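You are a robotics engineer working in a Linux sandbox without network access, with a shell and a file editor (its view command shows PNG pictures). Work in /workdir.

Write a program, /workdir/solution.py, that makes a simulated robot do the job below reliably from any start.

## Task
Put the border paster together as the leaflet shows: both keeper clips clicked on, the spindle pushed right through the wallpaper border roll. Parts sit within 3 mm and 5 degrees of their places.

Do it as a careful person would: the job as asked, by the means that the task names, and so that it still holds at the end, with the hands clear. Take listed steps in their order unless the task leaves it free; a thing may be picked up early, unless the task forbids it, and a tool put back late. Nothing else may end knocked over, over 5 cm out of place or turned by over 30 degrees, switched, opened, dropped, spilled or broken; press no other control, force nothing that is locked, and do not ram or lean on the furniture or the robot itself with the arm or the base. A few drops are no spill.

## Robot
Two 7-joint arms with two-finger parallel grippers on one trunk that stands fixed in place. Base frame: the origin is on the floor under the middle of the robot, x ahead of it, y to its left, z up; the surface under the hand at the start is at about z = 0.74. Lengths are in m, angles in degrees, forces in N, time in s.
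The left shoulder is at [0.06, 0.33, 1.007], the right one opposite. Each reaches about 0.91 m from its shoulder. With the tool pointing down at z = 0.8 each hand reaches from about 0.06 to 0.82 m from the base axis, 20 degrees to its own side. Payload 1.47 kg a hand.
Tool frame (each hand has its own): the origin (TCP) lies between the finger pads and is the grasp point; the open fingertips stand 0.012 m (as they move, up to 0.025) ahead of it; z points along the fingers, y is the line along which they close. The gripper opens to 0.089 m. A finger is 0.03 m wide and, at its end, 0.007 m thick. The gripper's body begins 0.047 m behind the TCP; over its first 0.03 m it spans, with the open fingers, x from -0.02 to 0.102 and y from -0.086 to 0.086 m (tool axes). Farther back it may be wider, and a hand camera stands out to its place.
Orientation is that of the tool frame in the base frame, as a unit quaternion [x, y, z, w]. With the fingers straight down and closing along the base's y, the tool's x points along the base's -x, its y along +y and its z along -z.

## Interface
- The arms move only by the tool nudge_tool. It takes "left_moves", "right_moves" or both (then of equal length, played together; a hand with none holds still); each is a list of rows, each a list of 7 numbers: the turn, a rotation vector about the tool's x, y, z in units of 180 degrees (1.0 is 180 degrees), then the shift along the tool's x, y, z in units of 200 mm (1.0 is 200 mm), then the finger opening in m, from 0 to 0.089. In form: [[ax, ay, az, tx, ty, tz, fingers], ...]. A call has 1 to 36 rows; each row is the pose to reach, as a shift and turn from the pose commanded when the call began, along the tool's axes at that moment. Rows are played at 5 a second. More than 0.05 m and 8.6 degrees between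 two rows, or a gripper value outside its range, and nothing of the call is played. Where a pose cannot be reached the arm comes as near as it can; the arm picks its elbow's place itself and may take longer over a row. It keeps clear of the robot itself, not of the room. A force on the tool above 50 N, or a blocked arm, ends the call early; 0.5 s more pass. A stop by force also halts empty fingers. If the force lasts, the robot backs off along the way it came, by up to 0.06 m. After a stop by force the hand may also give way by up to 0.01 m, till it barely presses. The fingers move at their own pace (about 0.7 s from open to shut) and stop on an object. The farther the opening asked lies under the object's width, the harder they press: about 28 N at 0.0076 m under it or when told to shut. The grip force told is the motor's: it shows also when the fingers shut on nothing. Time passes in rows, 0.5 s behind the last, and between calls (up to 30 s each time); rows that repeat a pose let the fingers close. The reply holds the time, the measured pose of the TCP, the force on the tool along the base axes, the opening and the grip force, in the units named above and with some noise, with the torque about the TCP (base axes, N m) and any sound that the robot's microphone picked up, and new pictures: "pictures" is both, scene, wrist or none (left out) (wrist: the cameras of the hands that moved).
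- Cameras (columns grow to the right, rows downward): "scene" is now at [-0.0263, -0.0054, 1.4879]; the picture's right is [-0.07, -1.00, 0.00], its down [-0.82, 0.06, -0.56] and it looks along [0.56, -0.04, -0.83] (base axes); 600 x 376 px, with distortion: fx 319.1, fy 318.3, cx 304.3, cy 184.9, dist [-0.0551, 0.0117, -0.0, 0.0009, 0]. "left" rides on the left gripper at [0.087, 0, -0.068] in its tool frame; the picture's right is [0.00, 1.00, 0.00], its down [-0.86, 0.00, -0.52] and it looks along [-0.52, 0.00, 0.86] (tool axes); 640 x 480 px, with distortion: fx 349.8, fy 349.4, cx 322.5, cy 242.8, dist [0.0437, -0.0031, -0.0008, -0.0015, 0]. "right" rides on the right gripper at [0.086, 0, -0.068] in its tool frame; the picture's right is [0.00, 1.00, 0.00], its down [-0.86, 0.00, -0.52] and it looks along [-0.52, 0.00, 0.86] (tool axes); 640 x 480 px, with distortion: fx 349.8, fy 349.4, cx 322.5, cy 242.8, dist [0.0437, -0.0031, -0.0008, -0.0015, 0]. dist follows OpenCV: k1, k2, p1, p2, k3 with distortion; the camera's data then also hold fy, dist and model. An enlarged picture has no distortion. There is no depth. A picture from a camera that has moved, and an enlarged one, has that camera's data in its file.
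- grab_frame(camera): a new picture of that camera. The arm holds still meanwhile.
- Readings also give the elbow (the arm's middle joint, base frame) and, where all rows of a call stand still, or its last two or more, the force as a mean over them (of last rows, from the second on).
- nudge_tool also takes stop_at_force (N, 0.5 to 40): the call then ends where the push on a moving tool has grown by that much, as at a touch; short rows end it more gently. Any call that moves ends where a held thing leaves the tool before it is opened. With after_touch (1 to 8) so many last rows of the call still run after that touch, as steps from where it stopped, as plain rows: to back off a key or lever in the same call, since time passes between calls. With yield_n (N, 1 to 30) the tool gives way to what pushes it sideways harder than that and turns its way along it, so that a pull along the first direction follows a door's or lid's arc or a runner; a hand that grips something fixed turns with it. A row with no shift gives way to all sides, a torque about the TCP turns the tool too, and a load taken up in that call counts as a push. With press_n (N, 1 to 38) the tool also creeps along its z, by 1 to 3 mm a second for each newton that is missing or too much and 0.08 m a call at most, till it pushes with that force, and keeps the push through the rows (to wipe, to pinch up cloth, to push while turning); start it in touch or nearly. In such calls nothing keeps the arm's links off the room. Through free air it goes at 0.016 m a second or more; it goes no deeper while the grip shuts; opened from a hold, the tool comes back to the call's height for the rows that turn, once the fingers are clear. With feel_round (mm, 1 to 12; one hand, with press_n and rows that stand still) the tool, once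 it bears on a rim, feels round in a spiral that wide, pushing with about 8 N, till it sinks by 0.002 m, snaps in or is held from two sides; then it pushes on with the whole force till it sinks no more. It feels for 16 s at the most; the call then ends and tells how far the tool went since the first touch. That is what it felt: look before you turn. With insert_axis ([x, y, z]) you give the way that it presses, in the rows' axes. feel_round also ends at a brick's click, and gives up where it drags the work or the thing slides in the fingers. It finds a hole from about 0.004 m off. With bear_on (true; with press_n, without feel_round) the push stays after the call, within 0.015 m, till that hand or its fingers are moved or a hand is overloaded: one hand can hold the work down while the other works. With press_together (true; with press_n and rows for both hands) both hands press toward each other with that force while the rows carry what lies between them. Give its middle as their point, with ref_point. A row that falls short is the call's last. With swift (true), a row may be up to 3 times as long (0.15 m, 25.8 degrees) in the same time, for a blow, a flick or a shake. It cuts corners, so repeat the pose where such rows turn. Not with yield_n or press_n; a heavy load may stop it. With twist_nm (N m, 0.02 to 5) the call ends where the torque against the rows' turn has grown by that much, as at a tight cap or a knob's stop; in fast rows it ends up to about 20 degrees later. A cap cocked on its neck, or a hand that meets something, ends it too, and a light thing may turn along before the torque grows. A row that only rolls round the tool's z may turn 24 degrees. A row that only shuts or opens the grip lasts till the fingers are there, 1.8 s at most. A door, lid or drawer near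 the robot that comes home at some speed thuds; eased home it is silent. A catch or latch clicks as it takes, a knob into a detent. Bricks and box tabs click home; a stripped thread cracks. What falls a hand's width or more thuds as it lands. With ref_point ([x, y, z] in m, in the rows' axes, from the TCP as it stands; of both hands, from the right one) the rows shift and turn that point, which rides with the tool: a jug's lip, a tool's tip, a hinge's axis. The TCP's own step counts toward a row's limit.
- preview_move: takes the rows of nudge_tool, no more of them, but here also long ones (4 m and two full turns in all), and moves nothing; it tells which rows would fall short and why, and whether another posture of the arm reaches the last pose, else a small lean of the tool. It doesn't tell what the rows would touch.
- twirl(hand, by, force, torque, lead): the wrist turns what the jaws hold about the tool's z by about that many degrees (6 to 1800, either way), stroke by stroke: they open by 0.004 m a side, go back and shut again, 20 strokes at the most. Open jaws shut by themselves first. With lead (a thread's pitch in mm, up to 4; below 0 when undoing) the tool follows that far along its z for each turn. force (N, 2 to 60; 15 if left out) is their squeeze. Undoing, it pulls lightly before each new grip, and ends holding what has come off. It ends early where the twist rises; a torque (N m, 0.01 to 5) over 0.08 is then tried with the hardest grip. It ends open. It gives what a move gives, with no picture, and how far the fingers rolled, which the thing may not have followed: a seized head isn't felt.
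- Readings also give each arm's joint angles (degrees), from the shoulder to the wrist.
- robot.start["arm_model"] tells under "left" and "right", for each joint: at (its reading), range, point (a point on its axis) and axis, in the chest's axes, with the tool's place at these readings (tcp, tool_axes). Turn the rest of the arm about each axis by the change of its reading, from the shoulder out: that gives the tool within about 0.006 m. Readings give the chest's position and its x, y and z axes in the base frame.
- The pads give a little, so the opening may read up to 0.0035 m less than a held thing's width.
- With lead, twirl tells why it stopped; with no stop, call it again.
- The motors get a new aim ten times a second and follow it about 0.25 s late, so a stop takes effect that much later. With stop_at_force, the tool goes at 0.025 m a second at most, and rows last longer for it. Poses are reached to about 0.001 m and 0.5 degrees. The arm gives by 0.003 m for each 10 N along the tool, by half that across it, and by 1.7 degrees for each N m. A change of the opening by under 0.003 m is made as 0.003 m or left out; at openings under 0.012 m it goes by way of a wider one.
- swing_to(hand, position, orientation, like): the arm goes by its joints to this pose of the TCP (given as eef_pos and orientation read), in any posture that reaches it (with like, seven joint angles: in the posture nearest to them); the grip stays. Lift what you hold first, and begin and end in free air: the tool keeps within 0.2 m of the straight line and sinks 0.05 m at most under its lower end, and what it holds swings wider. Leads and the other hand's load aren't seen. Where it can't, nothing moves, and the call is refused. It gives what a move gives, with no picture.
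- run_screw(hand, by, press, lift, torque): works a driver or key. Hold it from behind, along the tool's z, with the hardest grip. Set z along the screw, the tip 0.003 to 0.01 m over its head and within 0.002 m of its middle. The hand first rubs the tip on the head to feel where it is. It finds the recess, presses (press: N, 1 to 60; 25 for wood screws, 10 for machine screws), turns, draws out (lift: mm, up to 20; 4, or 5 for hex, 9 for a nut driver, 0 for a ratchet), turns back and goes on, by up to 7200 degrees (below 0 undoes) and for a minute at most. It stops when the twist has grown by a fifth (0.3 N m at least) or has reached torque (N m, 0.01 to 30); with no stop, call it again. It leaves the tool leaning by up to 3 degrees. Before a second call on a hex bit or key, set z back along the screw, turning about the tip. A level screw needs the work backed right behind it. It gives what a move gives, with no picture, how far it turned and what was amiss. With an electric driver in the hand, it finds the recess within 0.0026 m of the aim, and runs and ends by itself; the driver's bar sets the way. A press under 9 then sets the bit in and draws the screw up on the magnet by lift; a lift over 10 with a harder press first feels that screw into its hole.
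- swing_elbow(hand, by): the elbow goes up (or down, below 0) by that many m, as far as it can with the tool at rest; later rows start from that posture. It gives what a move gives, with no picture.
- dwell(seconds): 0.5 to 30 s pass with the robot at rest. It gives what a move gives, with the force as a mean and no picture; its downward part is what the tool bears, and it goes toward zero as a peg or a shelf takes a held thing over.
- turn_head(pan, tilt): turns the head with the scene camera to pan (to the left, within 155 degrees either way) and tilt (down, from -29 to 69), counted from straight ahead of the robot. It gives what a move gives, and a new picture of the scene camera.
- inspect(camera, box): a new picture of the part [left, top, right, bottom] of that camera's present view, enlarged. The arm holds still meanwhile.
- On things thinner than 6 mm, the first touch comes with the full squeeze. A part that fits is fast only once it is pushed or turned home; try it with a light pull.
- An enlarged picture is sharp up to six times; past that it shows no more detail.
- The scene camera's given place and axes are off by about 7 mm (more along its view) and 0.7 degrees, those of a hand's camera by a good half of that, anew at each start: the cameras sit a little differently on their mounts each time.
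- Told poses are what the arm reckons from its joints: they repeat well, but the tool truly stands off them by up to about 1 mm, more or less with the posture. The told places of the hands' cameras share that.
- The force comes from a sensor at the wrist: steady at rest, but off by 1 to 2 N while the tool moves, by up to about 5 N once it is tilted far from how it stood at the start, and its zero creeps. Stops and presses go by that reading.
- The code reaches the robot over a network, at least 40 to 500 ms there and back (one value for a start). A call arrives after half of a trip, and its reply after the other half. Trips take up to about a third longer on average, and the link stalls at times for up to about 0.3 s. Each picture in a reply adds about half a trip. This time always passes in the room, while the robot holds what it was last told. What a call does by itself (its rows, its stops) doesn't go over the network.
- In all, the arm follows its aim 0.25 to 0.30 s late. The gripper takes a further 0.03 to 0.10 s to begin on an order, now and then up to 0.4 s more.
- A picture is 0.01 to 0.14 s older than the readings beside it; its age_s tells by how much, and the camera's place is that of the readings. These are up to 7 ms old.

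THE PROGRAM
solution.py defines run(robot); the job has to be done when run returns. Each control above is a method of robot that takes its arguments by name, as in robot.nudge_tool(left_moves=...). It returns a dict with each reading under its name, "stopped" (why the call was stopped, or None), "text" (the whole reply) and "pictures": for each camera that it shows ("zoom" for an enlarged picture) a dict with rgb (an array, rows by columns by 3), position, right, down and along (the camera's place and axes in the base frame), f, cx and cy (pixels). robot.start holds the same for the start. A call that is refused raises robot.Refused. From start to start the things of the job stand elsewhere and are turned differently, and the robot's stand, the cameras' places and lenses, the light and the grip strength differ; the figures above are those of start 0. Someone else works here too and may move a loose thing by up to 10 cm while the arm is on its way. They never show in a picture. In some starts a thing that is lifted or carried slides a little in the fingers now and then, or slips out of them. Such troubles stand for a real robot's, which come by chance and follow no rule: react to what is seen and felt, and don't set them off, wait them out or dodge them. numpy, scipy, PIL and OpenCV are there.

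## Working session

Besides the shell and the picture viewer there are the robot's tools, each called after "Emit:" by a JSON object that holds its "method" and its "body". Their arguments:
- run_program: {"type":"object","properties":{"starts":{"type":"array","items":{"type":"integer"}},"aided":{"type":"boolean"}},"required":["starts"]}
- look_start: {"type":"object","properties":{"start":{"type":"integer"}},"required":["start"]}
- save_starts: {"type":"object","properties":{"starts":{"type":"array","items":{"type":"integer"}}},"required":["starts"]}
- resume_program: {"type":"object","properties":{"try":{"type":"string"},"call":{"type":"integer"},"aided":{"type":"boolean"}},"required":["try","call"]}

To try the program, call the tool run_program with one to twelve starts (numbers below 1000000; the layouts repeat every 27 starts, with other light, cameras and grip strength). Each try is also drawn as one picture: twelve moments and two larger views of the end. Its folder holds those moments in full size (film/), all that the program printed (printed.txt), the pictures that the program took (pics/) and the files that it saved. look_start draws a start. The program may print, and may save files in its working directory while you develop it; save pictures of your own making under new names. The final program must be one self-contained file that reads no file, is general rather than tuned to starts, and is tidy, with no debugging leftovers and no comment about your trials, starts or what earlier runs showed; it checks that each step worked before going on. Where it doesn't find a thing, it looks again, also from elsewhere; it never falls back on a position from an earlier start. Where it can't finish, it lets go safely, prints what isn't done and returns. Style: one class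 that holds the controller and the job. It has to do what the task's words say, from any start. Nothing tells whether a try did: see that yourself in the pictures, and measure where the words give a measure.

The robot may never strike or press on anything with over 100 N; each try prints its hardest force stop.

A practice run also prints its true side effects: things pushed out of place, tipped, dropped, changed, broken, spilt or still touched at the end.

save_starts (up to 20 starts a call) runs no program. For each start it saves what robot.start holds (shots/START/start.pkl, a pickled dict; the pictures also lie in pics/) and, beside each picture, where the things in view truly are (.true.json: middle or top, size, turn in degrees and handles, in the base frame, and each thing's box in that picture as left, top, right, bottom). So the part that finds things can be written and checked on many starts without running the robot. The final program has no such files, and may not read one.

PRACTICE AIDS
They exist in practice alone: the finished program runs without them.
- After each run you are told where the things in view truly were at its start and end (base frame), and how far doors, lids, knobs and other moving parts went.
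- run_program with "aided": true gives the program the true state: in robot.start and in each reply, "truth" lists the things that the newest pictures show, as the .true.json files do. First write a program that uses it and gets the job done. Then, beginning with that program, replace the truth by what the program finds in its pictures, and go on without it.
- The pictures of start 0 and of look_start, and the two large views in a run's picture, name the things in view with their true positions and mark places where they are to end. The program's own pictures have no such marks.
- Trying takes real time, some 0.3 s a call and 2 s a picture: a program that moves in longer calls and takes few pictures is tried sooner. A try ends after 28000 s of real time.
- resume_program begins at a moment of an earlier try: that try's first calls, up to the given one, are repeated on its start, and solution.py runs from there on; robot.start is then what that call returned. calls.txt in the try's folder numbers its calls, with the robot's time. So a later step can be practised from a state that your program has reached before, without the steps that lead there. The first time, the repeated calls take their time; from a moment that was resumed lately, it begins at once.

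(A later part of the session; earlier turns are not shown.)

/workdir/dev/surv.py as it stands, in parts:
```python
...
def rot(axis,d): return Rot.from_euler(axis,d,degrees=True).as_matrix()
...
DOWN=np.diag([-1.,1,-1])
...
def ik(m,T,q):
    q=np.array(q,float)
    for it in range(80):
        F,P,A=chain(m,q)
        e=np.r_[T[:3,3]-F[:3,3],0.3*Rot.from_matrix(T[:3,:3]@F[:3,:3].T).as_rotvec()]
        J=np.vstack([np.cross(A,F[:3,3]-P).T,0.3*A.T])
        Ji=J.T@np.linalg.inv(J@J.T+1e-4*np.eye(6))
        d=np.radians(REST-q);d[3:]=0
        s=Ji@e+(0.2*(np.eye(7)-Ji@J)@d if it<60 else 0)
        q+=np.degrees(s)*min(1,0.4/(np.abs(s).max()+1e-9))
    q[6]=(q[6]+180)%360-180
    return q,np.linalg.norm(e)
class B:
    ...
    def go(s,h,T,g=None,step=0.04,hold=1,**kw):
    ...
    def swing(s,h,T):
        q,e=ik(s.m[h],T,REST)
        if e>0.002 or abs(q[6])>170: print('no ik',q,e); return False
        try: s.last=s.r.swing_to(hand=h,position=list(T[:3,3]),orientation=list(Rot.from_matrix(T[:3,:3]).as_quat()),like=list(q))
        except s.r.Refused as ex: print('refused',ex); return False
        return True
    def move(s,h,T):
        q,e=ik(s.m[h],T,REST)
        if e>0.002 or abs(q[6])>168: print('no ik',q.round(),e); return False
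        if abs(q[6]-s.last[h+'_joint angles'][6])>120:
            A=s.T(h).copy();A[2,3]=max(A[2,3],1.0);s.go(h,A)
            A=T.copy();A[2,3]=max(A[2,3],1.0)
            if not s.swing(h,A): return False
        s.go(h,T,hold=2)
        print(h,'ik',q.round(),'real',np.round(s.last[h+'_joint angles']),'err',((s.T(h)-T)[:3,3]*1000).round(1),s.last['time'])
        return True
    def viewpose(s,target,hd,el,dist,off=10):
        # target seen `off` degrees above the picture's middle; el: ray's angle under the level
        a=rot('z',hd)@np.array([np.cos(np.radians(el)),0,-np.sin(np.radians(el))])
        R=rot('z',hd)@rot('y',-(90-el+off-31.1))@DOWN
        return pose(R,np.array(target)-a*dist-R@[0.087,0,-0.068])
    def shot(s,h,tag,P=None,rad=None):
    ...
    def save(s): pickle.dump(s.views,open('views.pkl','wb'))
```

Emit:
{"method": "run_program", "body": {"starts": [0]}}

```text
start 0: the program ran to its end; ended at 56 s after 70 calls; force stops 0; side effects: none; picture: runs/006_start0/film.png
truly, at the start (base frame, m): paster frame middle [0.479, -0.029, 0.791], turned -90.0 degrees; paste trough middle [0.508, -0.27, 0.756], turned 106.0 degrees; white bearing block middle [0.605, -0.265, 0.752], turned -82.0 degrees; blue bearing block middle [0.499, -0.167, 0.757], turned -81.0 degrees; white bearing block middle [0.696, -0.265, 0.752], turned 118.0 degrees; blue bearing block middle [0.39, -0.359, 0.757], turned 50.0 degrees; ribbed paste roller middle [0.31, 0.046, 0.762], turned -81.0 degrees; press roller middle [0.427, 0.252, 0.772], turned -78.0 degrees; guide rod middle [0.588, 0.287, 0.75], turned 26.0 degrees; roll spindle middle [0.546, 0.269, 0.772], turned -78.0 degrees; wiper bar middle [0.312, -0.15, 0.75], turned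 73.0 degrees; wallpaper border roll middle [0.593, -0.464, 0.766], turned -18.0 degrees; keeper clip middle [0.322, -0.306, 0.746], turned 105.0 degrees; keeper clip middle [0.45, -0.431, 0.746], turned -107.0 degrees; roller rest middle [0.452, 0.257, 0.758], turned -78.0 degrees; leaflet middle [0.758, 0.011, 0.873], turned -85.0 degrees
truly, at the end (base frame, m): paster frame middle [0.479, -0.029, 0.791], turned -90.0 degrees; paste trough middle [0.508, -0.27, 0.756], turned 106.0 degrees; white bearing block middle [0.605, -0.265, 0.752], turned -82.0 degrees; blue bearing block middle [0.499, -0.167, 0.757], turned -81.0 degrees; white bearing block middle [0.696, -0.265, 0.752], turned 118.0 degrees; blue bearing block middle [0.39, -0.359, 0.757], turned 50.0 degrees; ribbed paste roller middle [0.31, 0.046, 0.762], turned -81.0 degrees; press roller middle [0.427, 0.252, 0.772], turned -78.0 degrees; guide rod middle [0.588, 0.287, 0.75], turned 26.0 degrees; roll spindle middle [0.546, 0.269, 0.772], turned -78.0 degrees; wiper bar middle [0.312, -0.15, 0.75], turned 73.0 degrees; wallpaper border roll middle [0.593, -0.464, 0.766], turned -18.0 degrees; keeper clip middle [0.322, -0.306, 0.746], turned 105.0 degrees; keeper clip middle [0.45, -0.431, 0.746], turned -107.0 degrees; yellow tester pot middle [0.445, -0.56, 0.755], turned -60.0 degrees; green mailer left inner wall middle [0.386, -0.676, 0.741], turned to -0.0 degrees (shut 90.0, open 0.0)
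truly, parts that move: green mailer left inner wall turns from 90 (shut) to 0 (open) degrees: -0 at the start, -0 to -0 on the way, -0 at the end
right ik [  83.  -15.  -34.  134.  -35.   49. -110.] real [ 113.  -26.  -59.  132.  -49.   58. -100.] err [-0.5 -0.4 -0.2] 5.5
right ik [ 169.  -67.  -83.   64.  -57.  114. -118.] real [ 172.  -46. -114.   68.  -29.   99. -130.] err [-0.3  0.3  0.2] 8.4
right ik [ 82.  10. -31. 106. -19.  68. -76.] real [ 172.  -24. -108.  104.  -45.   82.  -58.] err [ 0.8 -0.2  0.7] 11.9
right ik [ 68.  37. -31.  69.   1.  94. -50.] real [176. -50. -93.  90. -64. 106. -38.] err [-32.8 -16.    0.2] 13.6
no ik [ 41.  63. -19.  18.  13. 122. -11.] 0.004614787344114459
right ik [ 43.  49. -37.  49.  33. 111.  18.] real [176. -50. -93.  90. -64. 106. -37.] err [-105.3   56.4    0.2] 15.4
right ik [ 81. -11. -35. 124. -21.  56.  56.] real [130. -38. -69. 121. -52.  74.  78.] err [ 0.3 -0.3  0.5] 20.6
right ik [ 53.  24. -42.  90.  35.  87.  49.] real [143. -50. -98.  91. -27.  83.  91.] err [-0.4 -0.3 -1. ] 24.1
right ik [ 70.  -7. -48. 125.  20.  53. 100.] real [108. -36. -78. 125. -20.  53. 130.] err [ 0.2 -0.5  0.6] 26.6
left ik [  84.   -5.  -31.  125.  -28.   48. -110.] real [  43.   -4.    9.  126.  -24.   47. -113.] err [ 0.2 -0.4  0.1] 34.6
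left ik [ 184.  -70.  -78.   49.  -68.  119. -117.] real [  31.   40.    5.   54.    5.   99. -145.] err [-0.2  0.1  0.8] 36.8
left ik [ 81.  20. -28.  94. -14.  72. -77.] real [ 58.  19.  -1.  93. -23.  75. -70.] err [ 0.7 -0.9  0.3] 39.6
left ik [ 64.  53. -32.  42.   8. 106. -49.] real [ 55.  50.  -6.  42. -10. 106. -42.] err [-0.6 -0.  -0.1] 42.0
no ik [ 41.  70. -14.   6.  12. 126.  -6.] 0.038705371291274805
no ik [ 32.  64. -12.  15.  24. 120.  33.] 0.00790696481929775
left ik [ 82.  -1. -33. 115. -14.  56.  56.] real [ 65.  -1. -16. 115. -14.  56.  56.] err [ 0.1 -0.3 -0.2] 46.6
left ik [ 54.  29. -39.  84.  38.  87.  55.] real [ 44.  26. -26.  85.  32.  84.  58.] err [ 0.3  0.5 -0. ] 49.4
left ik [ 71.  -0. -44. 120.  26.  52. 102.] real [ 55.  -0. -29. 120.  26.  53. 102.] err [-0.4 -0.1 -0.1] 51.8
119.59671759605408 52
```

```bash
cd /workdir; cat > dev/t2.py <<'E'
import pickle,numpy as np,cv2
np.set_printoptions(precision=4,suppress=True,linewidth=200)
V=pickle.load(open('runs/006_start0/views.pkl','rb'))
for i,v in enumerate(V):
    T=v['tool'];R=T[:3,:3]
    if 'dist' in v: print(i,v['tag'],v['hand'],R.T@(v['position']-T[:3,3]),R.T@v['along'],R.T@v['right'])
print([(i,v['tag']) for i,v in enumerate(V) if 'dist' not in v])
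E
python3 dev/t2.py; cat > dev/show.py <<'E'
import pickle,sys,cv2,numpy as np
def grid(ims,cols,out,fx=1.0):
    while len(ims)%cols: ims.append(ims[0]*0)
    g=np.vstack([np.hstack(ims[i:i+cols]) for i in range(0,len(ims),cols)])
    if fx!=1: g=cv2.resize(g,None,fx=fx,fy=fx,interpolation=cv2.INTER_CUBIC if fx>1 else cv2.INTER_AREA)
    cv2.imwrite(out,g)
if __name__=='__main__':
    V=pickle.load(open(sys.argv[1],'rb')); ims=[]
    for i in map(int,sys.argv[2].split(',')):
        im=V[i]['rgb'][::-1,::-1,::-1].copy(); cv2.putText(im,f"{i} {V[i]['tag']}",(5,20),0,0.6,(0,255,255),2); ims.append(im)
    grid(ims,int(sys.argv[3]),'tmp/a.png',float(sys.argv[4]) if len(sys.argv)>4 else 1)
E
python3 dev/show.py runs/006_start0/views.pkl 8,9,10,11 2 1.2
```

```text
0 frame 0 50 right [ 0.0864 -0.0007 -0.0679] [-0.5179  0.      0.8555] [-0.0004  1.     -0.0004]
6 frame 0 88 right [ 0.0864 -0.0007 -0.0681] [-0.5173 -0.      0.8557] [0.0006 1.     0.0004]
12 frame -45 50 right [ 0.0861 -0.0004 -0.0676] [-0.5171  0.002   0.8559] [-0.0001  1.     -0.0025]
14 frame -90 50 right [ 0.0862 -0.0001 -0.0675] [-0.5163  0.0013  0.8564] [ 0.0004  1.     -0.0012]
20 frame 180 50 right [ 0.0855 -0.     -0.0676] [-0.5171  0.0014  0.856 ] [ 0.0006  1.     -0.0013]
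26 frame 180 88 right [ 0.0867  0.0007 -0.0679] [-0.5157 -0.0001  0.8567] [-0.0001  1.      0.0001]
32 frame 135 50 right [ 0.087   0.0004 -0.068 ] [-0.5166  0.0005  0.8562] [0.001  1.     0.0001]
34 frame 90 50 right [ 0.0871 -0.0003 -0.0678] [-0.5187  0.001   0.855 ] [ 0.0019  1.     -0.0001]
40 frame 0 50 left [ 0.0865 -0.0006 -0.068 ] [-0.519  -0.0002  0.8547] [-0.0003  1.      0.0001]
41 frame 0 88 left [ 0.0868 -0.0008 -0.0682] [-0.5184  0.0007  0.8552] [0.0015 1.     0.0001]
42 frame 45 50 left [ 0.0868 -0.0007 -0.0681] [-0.5188 -0.0002  0.8548] [0.0009 1.     0.0007]
43 frame 90 50 left [ 0.0871  0.0003 -0.0681] [-0.5182 -0.0006  0.8553] [0.0004 1.     0.001 ]
49 frame 180 88 left [ 0.0869  0.0006 -0.0681] [-0.5159 -0.0003  0.8566] [-0.0003  1.      0.0002]
50 frame -135 50 left [ 0.0855  0.0007 -0.0679] [-0.5154  0.001   0.8569] [ 0.0005  1.     -0.001 ]
51 frame -90 50 left [ 0.0858  0.0003 -0.0677] [-0.5175  0.0025  0.8557] [-0.0005  1.     -0.0032]
[(1, 'frameZ 0 50'), (2, 'post-1 0 50'), (3, 'back-1 0 50'), (4, 'post1 0 50'), (5, 'back1 0 50'), (7, 'frameZ 0 88'), (8, 'post-1 0 88'), (9, 'back-1 0 88'), (10, 'post1 0 88'), (11, 'back1 0 88'), (13, 'frameZ -45 50'), (15, 'frameZ -90 50'), (16, 'post-1 -90 50'), (17, 'back-1 -90 50'), (18, 'post1 -90 50'), (19, 'back1 -90 50'), (21, 'frameZ 180 50'), (22, 'post-1 180 50'), (23, 'back-1 180 50'), (24, 'post1 180 50'), (25, 'back1 180 50'), (27, 'frameZ 180 88'), (28, 'post-1 180 88'), (29, 'back-1 180 88'), (30, 'post1 180 88'), (31, 'back1 180 88'), (33, 'frameZ 135 50'), (35, 'frameZ 90 50'), (36, 'post-1 90 50'), (37, 'back-1 90 50'), (38, 'post1 90 50'), (39, 'back1 90 50'), (44, 'frameZ 90 50'), (45, 'post-1 90 50'), (46, 'back-1 90 50'), (47, 'post1 90 50'), (48, 'back1 90 50')]
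```

View /workdir/tmp/a.png

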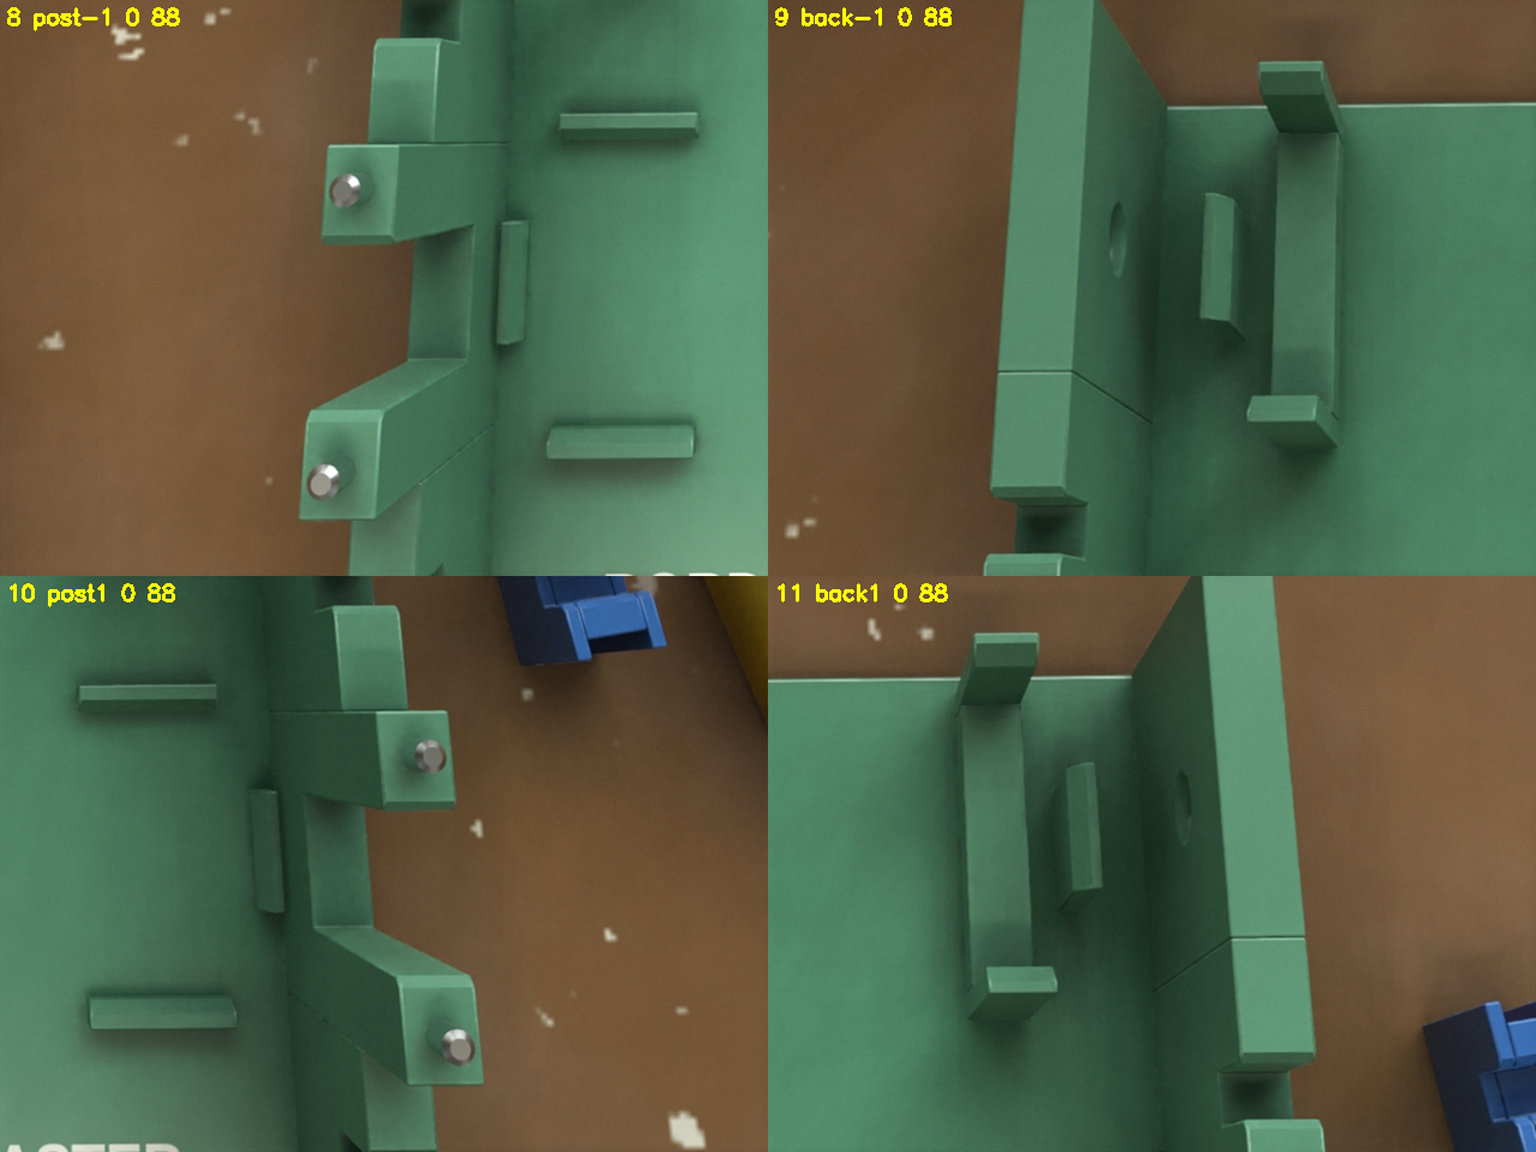

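```bash
cd /workdir; cat > dev/ba.py <<'E'
import pickle,numpy as np,cv2,sys
from scipy.spatial.transform import Rotation as Rot
from scipy.optimize import least_squares
from scipy.sparse import lil_matrix
np.set_printoptions(precision=3,suppress=True,linewidth=200)
def pose(R=np.eye(3),p=(0,0,0)):
    T=np.eye(4);T[:3,:3]=R;T[:3,3]=p;return T
def tw(x): return pose(Rot.from_rotvec(x[:3]).as_matrix(),x[3:])
def prep(V):
    for v in V:
        R=np.array([v['right'],v['down'],v['along']]).T
        u,_,w=np.linalg.svd(R); v['T']=pose(u@w,v['position'])
        v['K']=np.array([[v['f'],0,v['cx']],[0,v.get('fy',v['f']),v['cy']],[0,0,1]])
        v['im']=cv2.undistort(v['rgb'],v['K'],np.array(v['dist'],float)) if 'dist' in v else v['rgb']
def proj(T,K,P):
    c=(P-T[:3,3])@T[:3,:3]; return c[:,:2]/c[:,2:]*[K[0,0],K[1,1]]+K[:2,2]
def rect(v,T,O,ex,ey,w,h):
    M=v['K']@T[:3,:3].T@np.array([ex,ey,O-T[:3,3]]).T
    return cv2.warpPerspective(v['im'],M,(w,h),flags=cv2.INTER_CUBIC|cv2.WARP_INVERSE_MAP),M
def specks(v,z=0.74):
    im=v['im'].astype(np.float32); b=im[...,2]; 
    bg=cv2.medianBlur(v['im'],21).astype(np.float32)
    d=(im-bg)[...,1:].mean(2)
    tab=(bg[...,0]>bg[...,1]*1.2)&(bg[...,0]<bg[...,1]*1.7)&(bg[...,1]>bg[...,2]*1.1)&(bg[...,0]>40)
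    bad=cv2.dilate((~tab).astype(np.uint8),np.ones((9,9)))
    n,lab,st,_=cv2.connectedComponentsWithStats((d>14).astype(np.uint8))
    out=[]
    for i in range(1,n):
        x,y,w,h,a=st[i]
        if a<3 or max(w,h)>14 or x<4 or y<4 or x+w>636 or y+h>476 or bad[y:y+h,x:x+w].any(): continue
        s=np.s_[y-1:y+h+1,x-1:x+w+1]; W=np.maximum(d[s]-5,0)
        if W.max()<25: continue
        yy,xx=np.mgrid[s]; out.append([(xx*W).sum()/W.sum(),(yy*W).sum()/W.sum()])
    return np.array(out).reshape(-1,2)
def back(T,K,uv,z=0.74):
    d=np.c_[(uv-K[:2,2])/[K[0,0],K[1,1]],np.ones(len(uv))]@T[:3,:3].T
    return T[:3,3]+d*((z-T[2,3])/d[:,2:])
if __name__=='__main__':
    V=pickle.load(open(sys.argv[1],'rb')); prep(V)
    from scipy.spatial import cKDTree
    F=[v for v in V if 'dist' in v]
    for v in F:
        uv=specks(v); P=back(v['T'],v['K'],uv); ok=(np.linalg.norm(P-v['T'][:3,3],axis=1)<0.55)&(P[:,0]>0.2); v['uv']=uv[ok]
    print([len(v['uv']) for v in F])
    MOUNT=pose(np.array([[0,1,0],[-0.8558,0,-0.5173],[-0.5173,0,0.8558]]).T,[0.0865,0,-0.068])
    for mode in('cam','tool'):
        base=[v['T'] if mode=='cam' else v['tool']@MOUNT for v in F]
        x=np.zeros(13)
        def Ts(x): return [B@tw(x[:6] if v['hand']=='left' else x[6:12]) for B,v in zip(base,F)]
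        for thr in(0.012,0.008,0.005,0.003,0.002):
            T=Ts(x); P=[back(t,v['K'],v['uv'],0.74+x[12]) for t,v in zip(T,F)]; pr=[]
            for i in range(len(F)):
                for j in range(i):
                    d,k=cKDTree(P[j]).query(P[i],2); ok=(d[:,0]<thr)&(d[:,1]>d[:,0]*1.5)
                    pr.append((i,j,np.nonzero(ok)[0],k[ok,0]))
            def res(x):
                T=Ts(x); P=[back(t,v['K'],v['uv'],0.74+x[12]) for t,v in zip(T,F)]
                return np.concatenate([((P[i][a]-P[j][b])[:,:2]).ravel() for i,j,a,b in pr])*1000
            r=least_squares(res,x,loss='cauchy',f_scale=thr*200); x=r.x
        print(mode,len(r.fun),np.median(np.abs(r.fun)),'deg',np.degrees(x[:3]),np.degrees(x[6:9]),'mm',x[3:6]*1000,x[9:12]*1000,x[12]*1000)
        T0=Ts(x); z=0.74+x[12]
        def res2(y):
            y=y.reshape(-1,6); P=[back(t@tw(a),v['K'],v['uv'],z) for t,v,a in zip(T0,F,y)]
            return np.r_[np.concatenate([((P[i][a]-P[j][b])[:,:2]).ravel() for i,j,a,b in pr])*1000,(y*[100,100,100,300,300,300]).ravel()]
        r=least_squares(res2,np.zeros(6*len(F)),loss='soft_l1',f_scale=0.3); y=r.x.reshape(-1,6)
        print(' free',np.median(np.abs(r.fun)))
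        for v,t,a in zip(F,T0,y):
            print('  ',v['tag'],v['hand'],np.degrees(t[:3,:3]@a[:3]),t[:3,:3]@a[3:]*1000)
            if mode=='cam': v['Tc']=t@tw(a)
    for v in V:
        if 'dist' in v: last=v
        else: v['Tc']=last['Tc']
    pickle.dump(V,open(sys.argv[2],'wb'))
E
time python3 dev/ba.py runs/006_start0/views.pkl tmp/v6.pkl
```

```text
[23, 50, 17, 18, 18, 56, 33, 17, 33, 60, 34, 19, 68, 37, 29]
cam 1396 0.31576276306838347 deg [ 0.03  -0.544  0.37 ] [ 0.129 -0.018  0.197] mm [-0.359  0.773  4.033] [-0.664  4.468 -3.04 ] 0.30505507644440993
 free 0.07012331942030103
   frame 0 50 right [ 0.038  0.06  -0.058] [-0.139  0.01  -0.115]
   frame 0 88 right [-0.049  0.139 -0.082] [0.535 0.264 0.053]
   frame -45 50 right [-0.004 -0.01  -0.045] [-0.468 -0.076 -0.115]
   frame -90 50 right [ 0.038  0.029 -0.05 ] [-0.184  0.004  0.403]
   frame 180 50 right [ 0.048  0.073 -0.068] [0.04  0.095 0.348]
   frame 180 88 right [ 0.05   0.081 -0.066] [-0.101 -0.477 -0.033]
   frame 135 50 right [ 0.007  0.111 -0.06 ] [ 0.277 -0.277 -0.025]
   frame 90 50 right [-0.015  0.082 -0.058] [ 0.002 -0.237  0.123]
   frame 0 50 left [ 0.114 -0.469 -0.025] [-0.371 -0.832 -1.004]
   frame 0 88 left [ 0.262 -0.402 -0.002] [-0.677 -0.229 -0.924]
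   frame 45 50 left [ 0.324 -0.367 -0.023] [ 0.183 -1.057 -0.709]
   frame 90 50 left [ 0.134 -0.063  0.158] [1.767 0.894 0.371]
   frame 180 88 left [-0.041  0.188 -0.042] [1.187 0.361 0.038]
   frame -135 50 left [-0.115  0.101  0.031] [-0.587  1.488 -0.874]
   frame -90 50 left [-0.214 -0.168  0.004] [-1.291  0.556 -1.007]
tool 1286 0.4230510022228684 deg [-0.029 -0.376  0.457] [ 0.116 -0.076  0.327] mm [-1.602 -0.424  8.513] [-0.531  3.325 -0.175] 0.5666548440420635
 free 0.07069419092678442
   frame 0 50 right [ 0.016  0.041 -0.011] [ 0.187 -0.152 -0.399]
   frame 0 88 right [-0.028  0.149  0.023] [ 0.767 -0.085 -0.675]
   frame -45 50 right [ 0.054 -0.026  0.048] [-0.249 -0.301 -0.592]
   frame -90 50 right [0.09  0.09  0.047] [ 0.004 -0.112 -0.19 ]
   frame 180 50 right [0.052 0.109 0.039] [ 0.497 -0.451  0.034]
   frame 180 88 right [ 0.031 -0.022  0.002] [-0.547 -0.441 -0.842]
   frame 135 50 right [0.034 0.003 0.046] [-0.347 -0.05  -0.5  ]
   frame 90 50 right [ 0.065 -0.021  0.086] [-0.085  0.301 -0.569]
   frame 0 50 left [-0.004 -0.453 -0.173] [-1.229  0.254 -0.083]
   frame 0 88 left [ 0.104 -0.391  0.051] [-1.078  0.692  0.047]
   frame 45 50 left [ 0.191 -0.401 -0.108] [-0.526 -0.77   0.055]
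   frame 90 50 left [ 0.082 -0.172  0.069] [0.6   0.312 0.906]
   frame 180 88 left [ 0.129  0.058 -0.078] [ 1.29  -0.712  1.01 ]
   frame -135 50 left [ 0.083  0.058 -0.055] [0.404 0.642 0.027]
   frame -90 50 left [-0.178 -0.178 -0.107] [ 0.187  1.235 -0.311]
real	0m7.388s
user	0m8.463s
sys	0m0.367s
```

```bash
cd /workdir; cat > dev/rect.py <<'E'
import sys; sys.path.insert(0,'dev')
from ba import *
def gridded(v,B,O,ex,ey,ur,vr,s=6,step=10):
    # B body pose; O,ex,ey in body mm; picture u along ex, v (up) along ey
    R=B[:3,:3]; ex=np.array(ex,float); ey=np.array(ey,float)
    o=B[:3,3]+R@(np.array(O)+ex*ur[0]+ey*vr[1])/1000
    w=int((ur[1]-ur[0])*s);h=int((vr[1]-vr[0])*s)
    im,_=rect(v,v['Tc'],o,R@ex/1000/s,-R@ey/1000/s,w,h); im=im[:,:,::-1].copy()
    return im
def ticks(im,ur,vr,s,step=10):
    ov=im.copy()
    for u in range(int(np.ceil(ur[0]/step))*step,int(ur[1])+1,step):
        x=int(round((u-ur[0])*s)); cv2.line(ov,(x,0),(x,im.shape[0]),(255,255,255),1)
    for v in range(int(np.ceil(vr[0]/step))*step,int(vr[1])+1,step):
        y=int(round((vr[1]-v)*s)); cv2.line(ov,(0,y),(im.shape[1],y),(255,255,255),1)
    im=cv2.addWeighted(im,0.7,ov,0.3,0)
    for u in range(int(np.ceil(ur[0]/step))*step,int(ur[1])+1,step): cv2.putText(im,str(u),(int(round((u-ur[0])*s))+2,12),0,0.4,(0,255,255),1)
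    for v in range(int(np.ceil(vr[0]/step))*step,int(vr[1])+1,step): cv2.putText(im,str(v),(2,int(round((vr[1]-v)*s))-2),0,0.4,(0,255,255),1)
    return im
def mosaic(vs,*a,**k):
    out=None
    for v in vs:
        im=gridded(v,*a,**k)
        if out is None: out=im
        else:
            m=cv2.erode((im.max(2)>0).astype(np.uint8),np.ones((7,7)))>0; out[m]=im[m]
    return out
if __name__=='__main__':
    V=pickle.load(open('tmp/v6.pkl','rb'))
    B=pose(Rot.from_euler('z',-90,degrees=True).as_matrix(),[0.479,-0.029,0.7403])
    ur=(-112,112);vr=(-5,110)
    a=ticks(mosaic([V[35],V[38],V[39]],B,[84,0,0],[0,1,0],[0,0,1],ur,vr,7),ur,vr,7)
    b=ticks(mosaic([V[35],V[36],V[37]],B,[-72,0,0],[0,1,0],[0,0,1],ur,vr,7),ur,vr,7)
    cv2.imwrite('tmp/a.png',cv2.convertScaleAbs(np.vstack([a,b]),alpha=1.4))
E
python3 dev/rect.py
```

```text
(no output)
```

View /workdir/tmp/a.png

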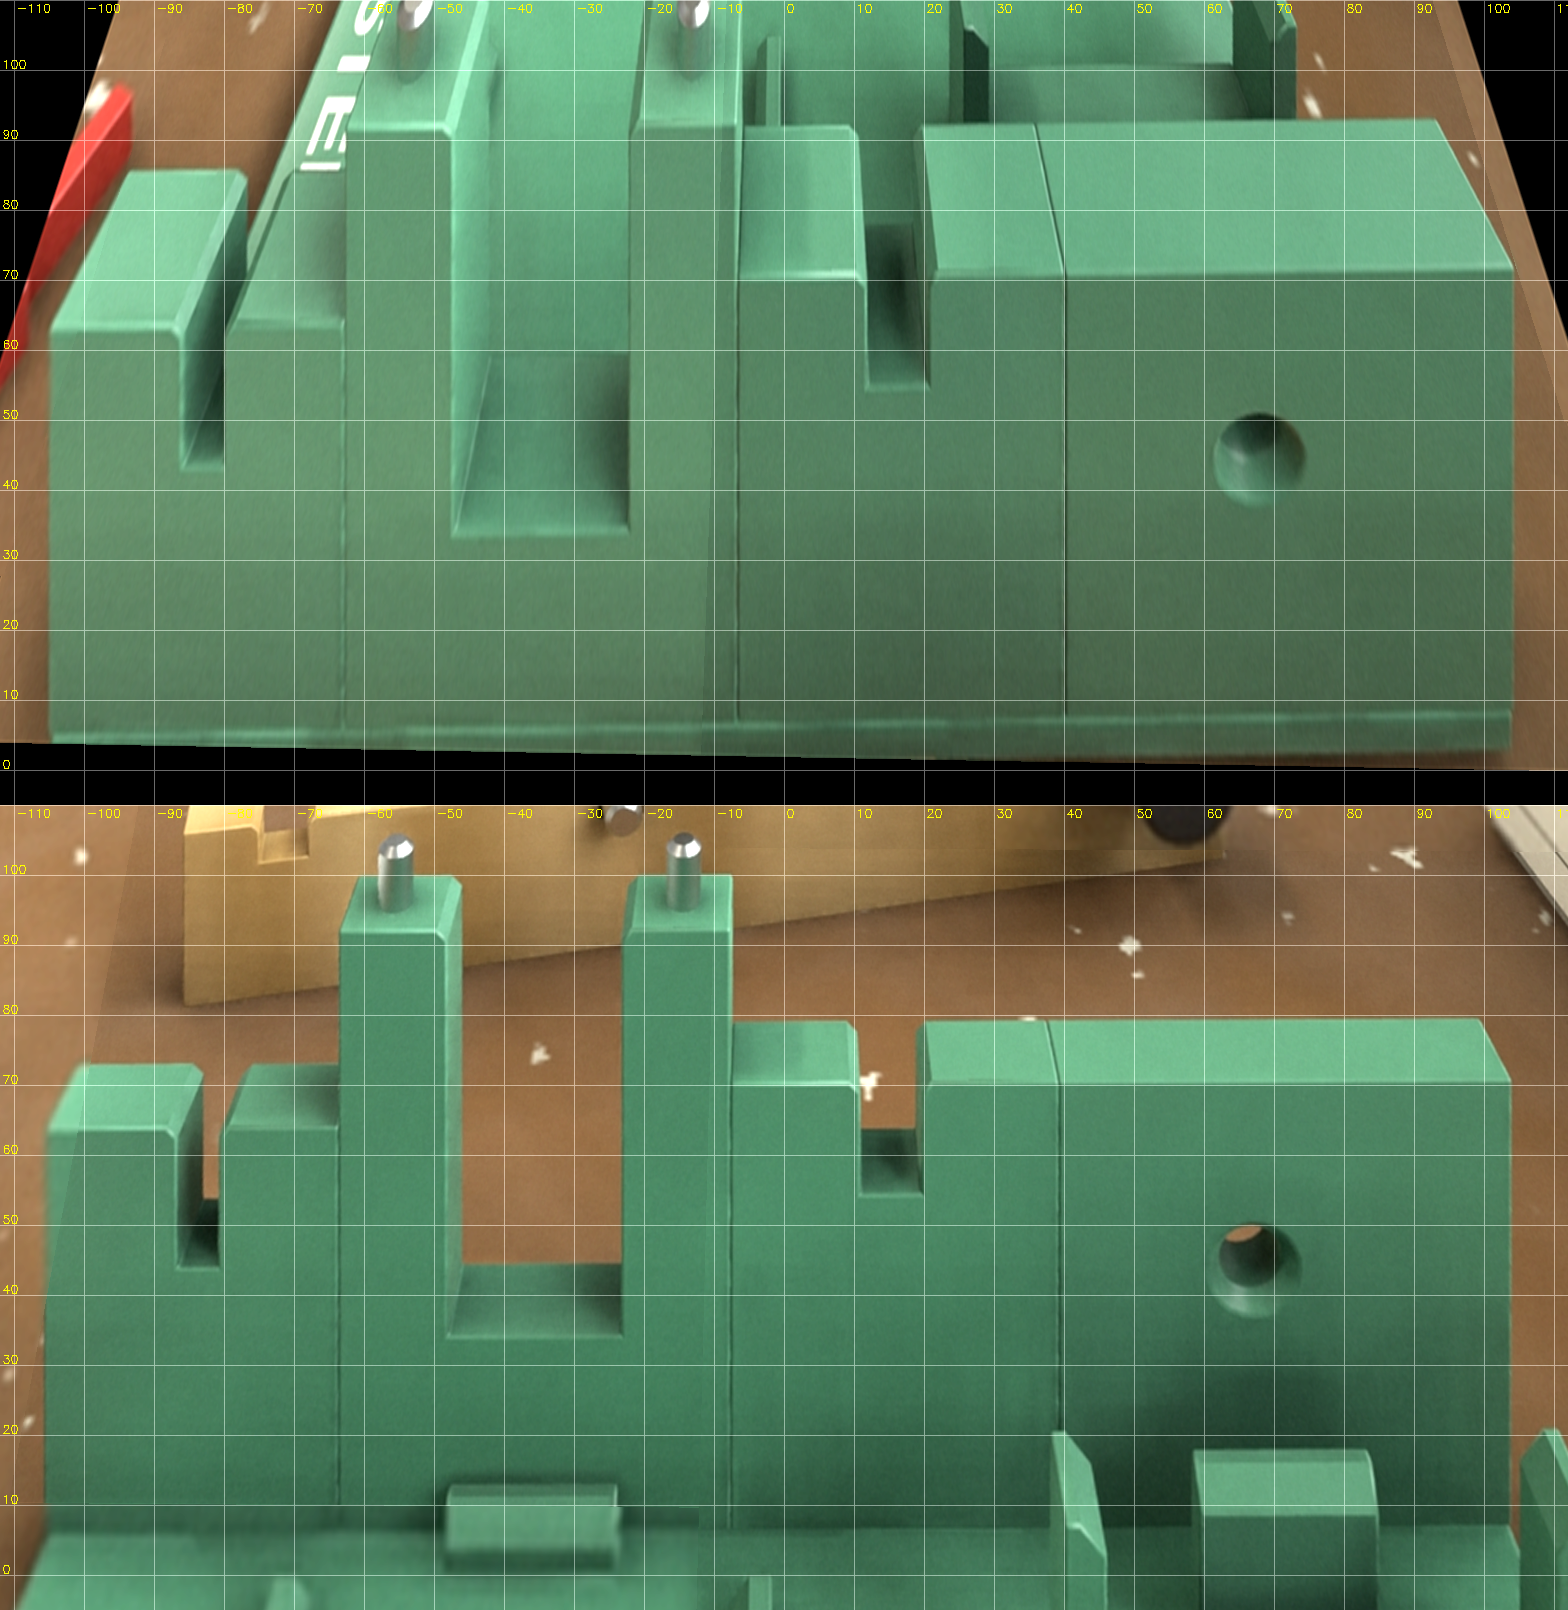

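```bash
cd /workdir; sed -i 's/^REST=.*/REST=np.array([0,10,0,115,0,75,0.])/; s/d=np.radians(REST-q);d\[3:\]=0/d=np.zeros(7);d[2]=-np.radians(q[2])/' dev/surv.py; python3 - <<'E'
s=open('/workdir/dev/surv.py').read()
s=s.replace("if abs(q[6]-s.last[h+'_joint angles'][6])>120:","if abs(q[6]-s.last[h+'_joint angles'][6])>120 or abs(s.last[h+'_joint angles'][2])>50:")
open('/workdir/dev/surv.py','w').write(s)
E
cat dev/surv.py > solution.py; cat >> solution.py <<'E'
def run(robot):
    b=B(robot); t0=time.time()
    b.go('left',pose(rot('z',60)@DOWN,[0.3,0.5,1.05]))
    P=dict(trough=([0.508,-0.27,0.756],0.06),white=([0.605,-0.265,0.752],0.022),blue=([0.39,-0.359,0.757],0.026),wiper=([0.312,-0.15,0.75],0.075),roll=([0.593,-0.464,0.766],0.06),clip=([0.45,-0.431,0.746],0.03),
      rib=([0.31,0.046,0.762],0.08),press=([0.427,0.252,0.772],0.08),rod=([0.588,0.287,0.75],0.08),spindle=([0.546,0.269,0.772],0.085),rest=([0.452,0.257,0.758],0.13))
    def views(h,C,names,dirs):
        for hd,el,dist in dirs:
            if not b.move(h,b.viewpose(C,hd,el,dist,14)): continue
            b.shot(h,f'all {hd} {el}')
            for n in names: b.shot(h,f'{n} {hd} {el}',*P[n])
    views('right',[0.5,-0.34,0.75],['trough','white','blue','roll','clip'],[(0,88,0.32),(0,48,0.34),(-90,45,0.34),(90,45,0.34),(180,60,0.32)])
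    P['wiperA']=([0.312+0.08*0.292,-0.15+0.08*0.956,0.75],0.025);P['wiperB']=([0.312-0.08*0.292,-0.15-0.08*0.956,0.75],0.025)
    P['ribA']=([0.31+0.07*0.156,0.046-0.07*0.988,0.762],0.035)
    views('right',[0.31,-0.08,0.75],['wiper','wiperA','wiperB','rib','ribA'],[(-10,88,0.3),(-10,50,0.28),(170,50,0.3),(80,45,0.32)])
    b.go('right',pose(b.T('right')[:3,:3],[0.3,-0.5,1.05]))
    P['knob']=([0.546+0.08*0.208,0.269-0.08*0.978,0.772],0.03);P['tip']=([0.546-0.085*0.208,0.269+0.085*0.978,0.772],0.03)
    P['pressA']=([0.427+0.07*0.208,0.252-0.07*0.978,0.772],0.03);P['rodA']=([0.588-0.07*0.9,0.287-0.07*0.44,0.756],0.03)
    views('left',[0.49,0.26,0.76],['rest','press','rod','spindle','knob','tip','pressA','rodA'],[(12,88,0.33),(12,50,0.33),(102,50,0.33),(-78,50,0.33)])
    b.save(); print(time.time()-t0,len(b.views))
    # gripper pictures
    b.swing('left',pose(rot('z',90)@DOWN,[0.45,0.1,1.05]))
    for yaw in (90,180):
        b.go('left',pose(rot('z',yaw)@DOWN,[0.45,0.1,1.05]),g=0.089)
        b.move('right',b.viewpose([0.45,0.1,1.08],90,2,0.33,14))
        for g in (0.089,0.045,0.02,0.0):
            b.go('left',b.T('left'),g=g,hold=6)
            b.shot('right',f'grip {yaw} {g}');b.shot('right',f'gripZ {yaw} {g}',[0.45,0.1,1.08],0.09)
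            if yaw==90: b.shot('left',f'own {g}')
    b.save(); print(time.time()-t0,len(b.views))
E
```

```text
(no output)
```

Emit:
{"method": "run_program", "body": {"starts": [0]}}

```text
start 0: the program ran to its end; ended at 95 s after 131 calls; force stops 0; side effects: none; picture: runs/007_start0/film.png
truly, at the start (base frame, m): paster frame middle [0.479, -0.029, 0.791], turned -90.0 degrees; paste trough middle [0.508, -0.27, 0.756], turned 106.0 degrees; white bearing block middle [0.605, -0.265, 0.752], turned -82.0 degrees; blue bearing block middle [0.499, -0.167, 0.757], turned -81.0 degrees; white bearing block middle [0.696, -0.265, 0.752], turned 118.0 degrees; blue bearing block middle [0.39, -0.359, 0.757], turned 50.0 degrees; ribbed paste roller middle [0.31, 0.046, 0.762], turned -81.0 degrees; press roller middle [0.427, 0.252, 0.772], turned -78.0 degrees; guide rod middle [0.588, 0.287, 0.75], turned 26.0 degrees; roll spindle middle [0.546, 0.269, 0.772], turned -78.0 degrees; wiper bar middle [0.312, -0.15, 0.75], turned 73.0 degrees; wallpaper border roll middle [0.593, -0.464, 0.766], turned -18.0 degrees; keeper clip middle [0.322, -0.306, 0.746], turned 105.0 degrees; keeper clip middle [0.45, -0.431, 0.746], turned -107.0 degrees; roller rest middle [0.452, 0.257, 0.758], turned -78.0 degrees; leaflet middle [0.758, 0.011, 0.873], turned -85.0 degrees
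truly, at the end (base frame, m): paster frame middle [0.479, -0.029, 0.791], turned -90.0 degrees; paste trough middle [0.508, -0.27, 0.756], turned 106.0 degrees; white bearing block middle [0.605, -0.265, 0.752], turned -82.0 degrees; blue bearing block middle [0.499, -0.167, 0.757], turned -81.0 degrees; white bearing block middle [0.696, -0.265, 0.752], turned 118.0 degrees; blue bearing block middle [0.39, -0.359, 0.757], turned 50.0 degrees; ribbed paste roller middle [0.31, 0.046, 0.762], turned -81.0 degrees; press roller middle [0.427, 0.252, 0.772], turned -78.0 degrees; guide rod middle [0.588, 0.287, 0.75], turned 26.0 degrees; roll spindle middle [0.546, 0.269, 0.772], turned -78.0 degrees; wiper bar middle [0.312, -0.15, 0.75], turned 73.0 degrees; wallpaper border roll middle [0.593, -0.464, 0.766], turned -18.0 degrees; keeper clip middle [0.322, -0.306, 0.746], turned 105.0 degrees; keeper clip middle [0.45, -0.431, 0.746], turned -107.0 degrees; roller rest middle [0.452, 0.257, 0.758], turned -78.0 degrees; leaflet middle [0.758, 0.011, 0.873], turned -85.0 degrees
truly, parts that move: green mailer left inner wall turns from 90 (shut) to 0 (open) degrees: -0 at the start, -0 to -0 on the way, -0 at the end
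no ik [ -1.  17.  -0.  91.  -0.  87. 179.] 6.704578039971287e-16
no ik [ -4. -52.   2. 164.   4.  43. 175.] 2.9654303315622867e-16
right ik [ 28.   7.   0. 110. -25.  79. -54.] real [ 28.   7.   0. 109. -25.  79. -54.] err [ 0.  -0.8  0.6] 7.9
right ik [-30.   8.  -0. 107.  24.  80.  53.] real [ -1.  10. -31. 106.  29.  82.  49.] err [ 1.4  0.3 -0.7] 14.4
right ik [-1. 16. -0. 93. -0. 84. -1.] real [ 11.  16. -14.  93.   3.  84.  -4.] err [-0.2  0.3  0.7] 18.8
right ik [  32.   -6.    0.  124.   11.   74. -142.] real [  28.   -6.    4.  124.   11.   74. -142.] err [-0.1 -0.3 -0. ] 25.4
right ik [ 69. -33.   0. 155. -27.  57. -86.] real [  39.  -38.   29.  156.   -6.   52. -103.] err [-0.2 -0.4 -0.5] 28.3
right ik [ 27.   4.   0. 114.  14.  81.  33.] real [ 24.   4.   4. 114.  14.  81.  33.] err [-0.7  0.6 -0.5] 35.5
right ik [ 10. -56.   1. 166.  30.  63.  98.] real [  7. -55.   2. 166.  32.  64.  96.] err [ 1.1 -0.   0. ] 39.8
left ik [   5.   14.    0.   91.    4.   89. -164.] real [  36.   18.  -37.   91.   13.   90. -171.] err [ 0.3  0.4 -0.9] 45.8
left ik [  23.  -42.   -0.  156.  -18.   48. -136.] real [  39.  -44.  -15.  155.  -31.   52. -125.] err [-0.7  0.  -0.1] 49.1
left ik [ 29.  14.   0.  97. -17.  85. -45.] real [ 31.  14.  -2.  96. -16.  85. -45.] err [-0.  -0.8 -0.4] 53.9
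left ik [-16. -11.  -0. 128.  25.  67.  75.] real [-14. -12.  -2. 128.  24.  67.  76.] err [ 0.1 -0.8  0.3] 60.7
105.49947190284729 77
right ik [ -6. -16.  -0. 126.  70.  88.  69.] real [ 22. -17. -24. 126.  66.  82.  71.] err [ 1.8 -0.2 -0.1] 69.8
right ik [ -6. -16.  -0. 126.  70.  88.  69.] real [ 22. -17. -23. 126.  65.  81.  72.] err [ 0.4 -0.3  0. ] 85.1
145.38032269477844 97
```

```bash
cd /workdir; python3 - <<'E'
import pickle
V=pickle.load(open('runs/007_start0/views.pkl','rb'))
print(' | '.join(f"{i} {v['tag']}" for i,v in enumerate(V)))
E
python3 dev/show.py runs/007_start0/views.pkl 2,3,5,8,9,11,14,15,17 3 0.82
```

```text
0 all -90 45 | 1 trough -90 45 | 2 white -90 45 | 3 blue -90 45 | 4 roll -90 45 | 5 clip -90 45 | 6 all 90 45 | 7 trough 90 45 | 8 white 90 45 | 9 blue 90 45 | 10 roll 90 45 | 11 clip 90 45 | 12 all 180 60 | 13 trough 180 60 | 14 white 180 60 | 15 blue 180 60 | 16 roll 180 60 | 17 clip 180 60 | 18 all -10 88 | 19 wiper -10 88 | 20 wiperA -10 88 | 21 wiperB -10 88 | 22 rib -10 88 | 23 ribA -10 88 | 24 all -10 50 | 25 wiper -10 50 | 26 wiperA -10 50 | 27 wiperB -10 50 | 28 rib -10 50 | 29 ribA -10 50 | 30 all 170 50 | 31 wiper 170 50 | 32 wiperA 170 50 | 33 wiperB 170 50 | 34 rib 170 50 | 35 ribA 170 50 | 36 all 80 45 | 37 wiper 80 45 | 38 wiperA 80 45 | 39 rib 80 45 | 40 ribA 80 45 | 41 all 12 88 | 42 rest 12 88 | 43 press 12 88 | 44 rod 12 88 | 45 spindle 12 88 | 46 knob 12 88 | 47 tip 12 88 | 48 pressA 12 88 | 49 rodA 12 88 | 50 all 12 50 | 51 rest 12 50 | 52 press 12 50 | 53 rod 12 50 | 54 spindle 12 50 | 55 knob 12 50 | 56 tip 12 50 | 57 pressA 12 50 | 58 rodA 12 50 | 59 all 102 50 | 60 rest 102 50 | 61 press 102 50 | 62 rod 102 50 | 63 spindle 102 50 | 64 knob 102 50 | 65 tip 102 50 | 66 pressA 102 50 | 67 rodA 102 50 | 68 all -78 50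 | 69 rest -78 50 | 70 press -78 50 | 71 rod -78 50 | 72 spindle -78 50 | 73 knob -78 50 | 74 tip -78 50 | 75 pressA -78 50 | 76 rodA -78 50 | 77 grip 90 0.089 | 78 gripZ 90 0.089 | 79 own 0.089 | 80 grip 90 0.045 | 81 gripZ 90 0.045 | 82 own 0.045 | 83 grip 90 0.02 | 84 gripZ 90 0.02 | 85 own 0.02 | 86 grip 90 0.0 | 87 gripZ 90 0.0 | 88 own 0.0 | 89 grip 180 0.089 | 90 gripZ 180 0.089 | 91 grip 180 0.045 | 92 gripZ 180 0.045 | 93 grip 180 0.02 | 94 gripZ 180 0.02 | 95 grip 180 0.0 | 96 gripZ 180 0.0
```

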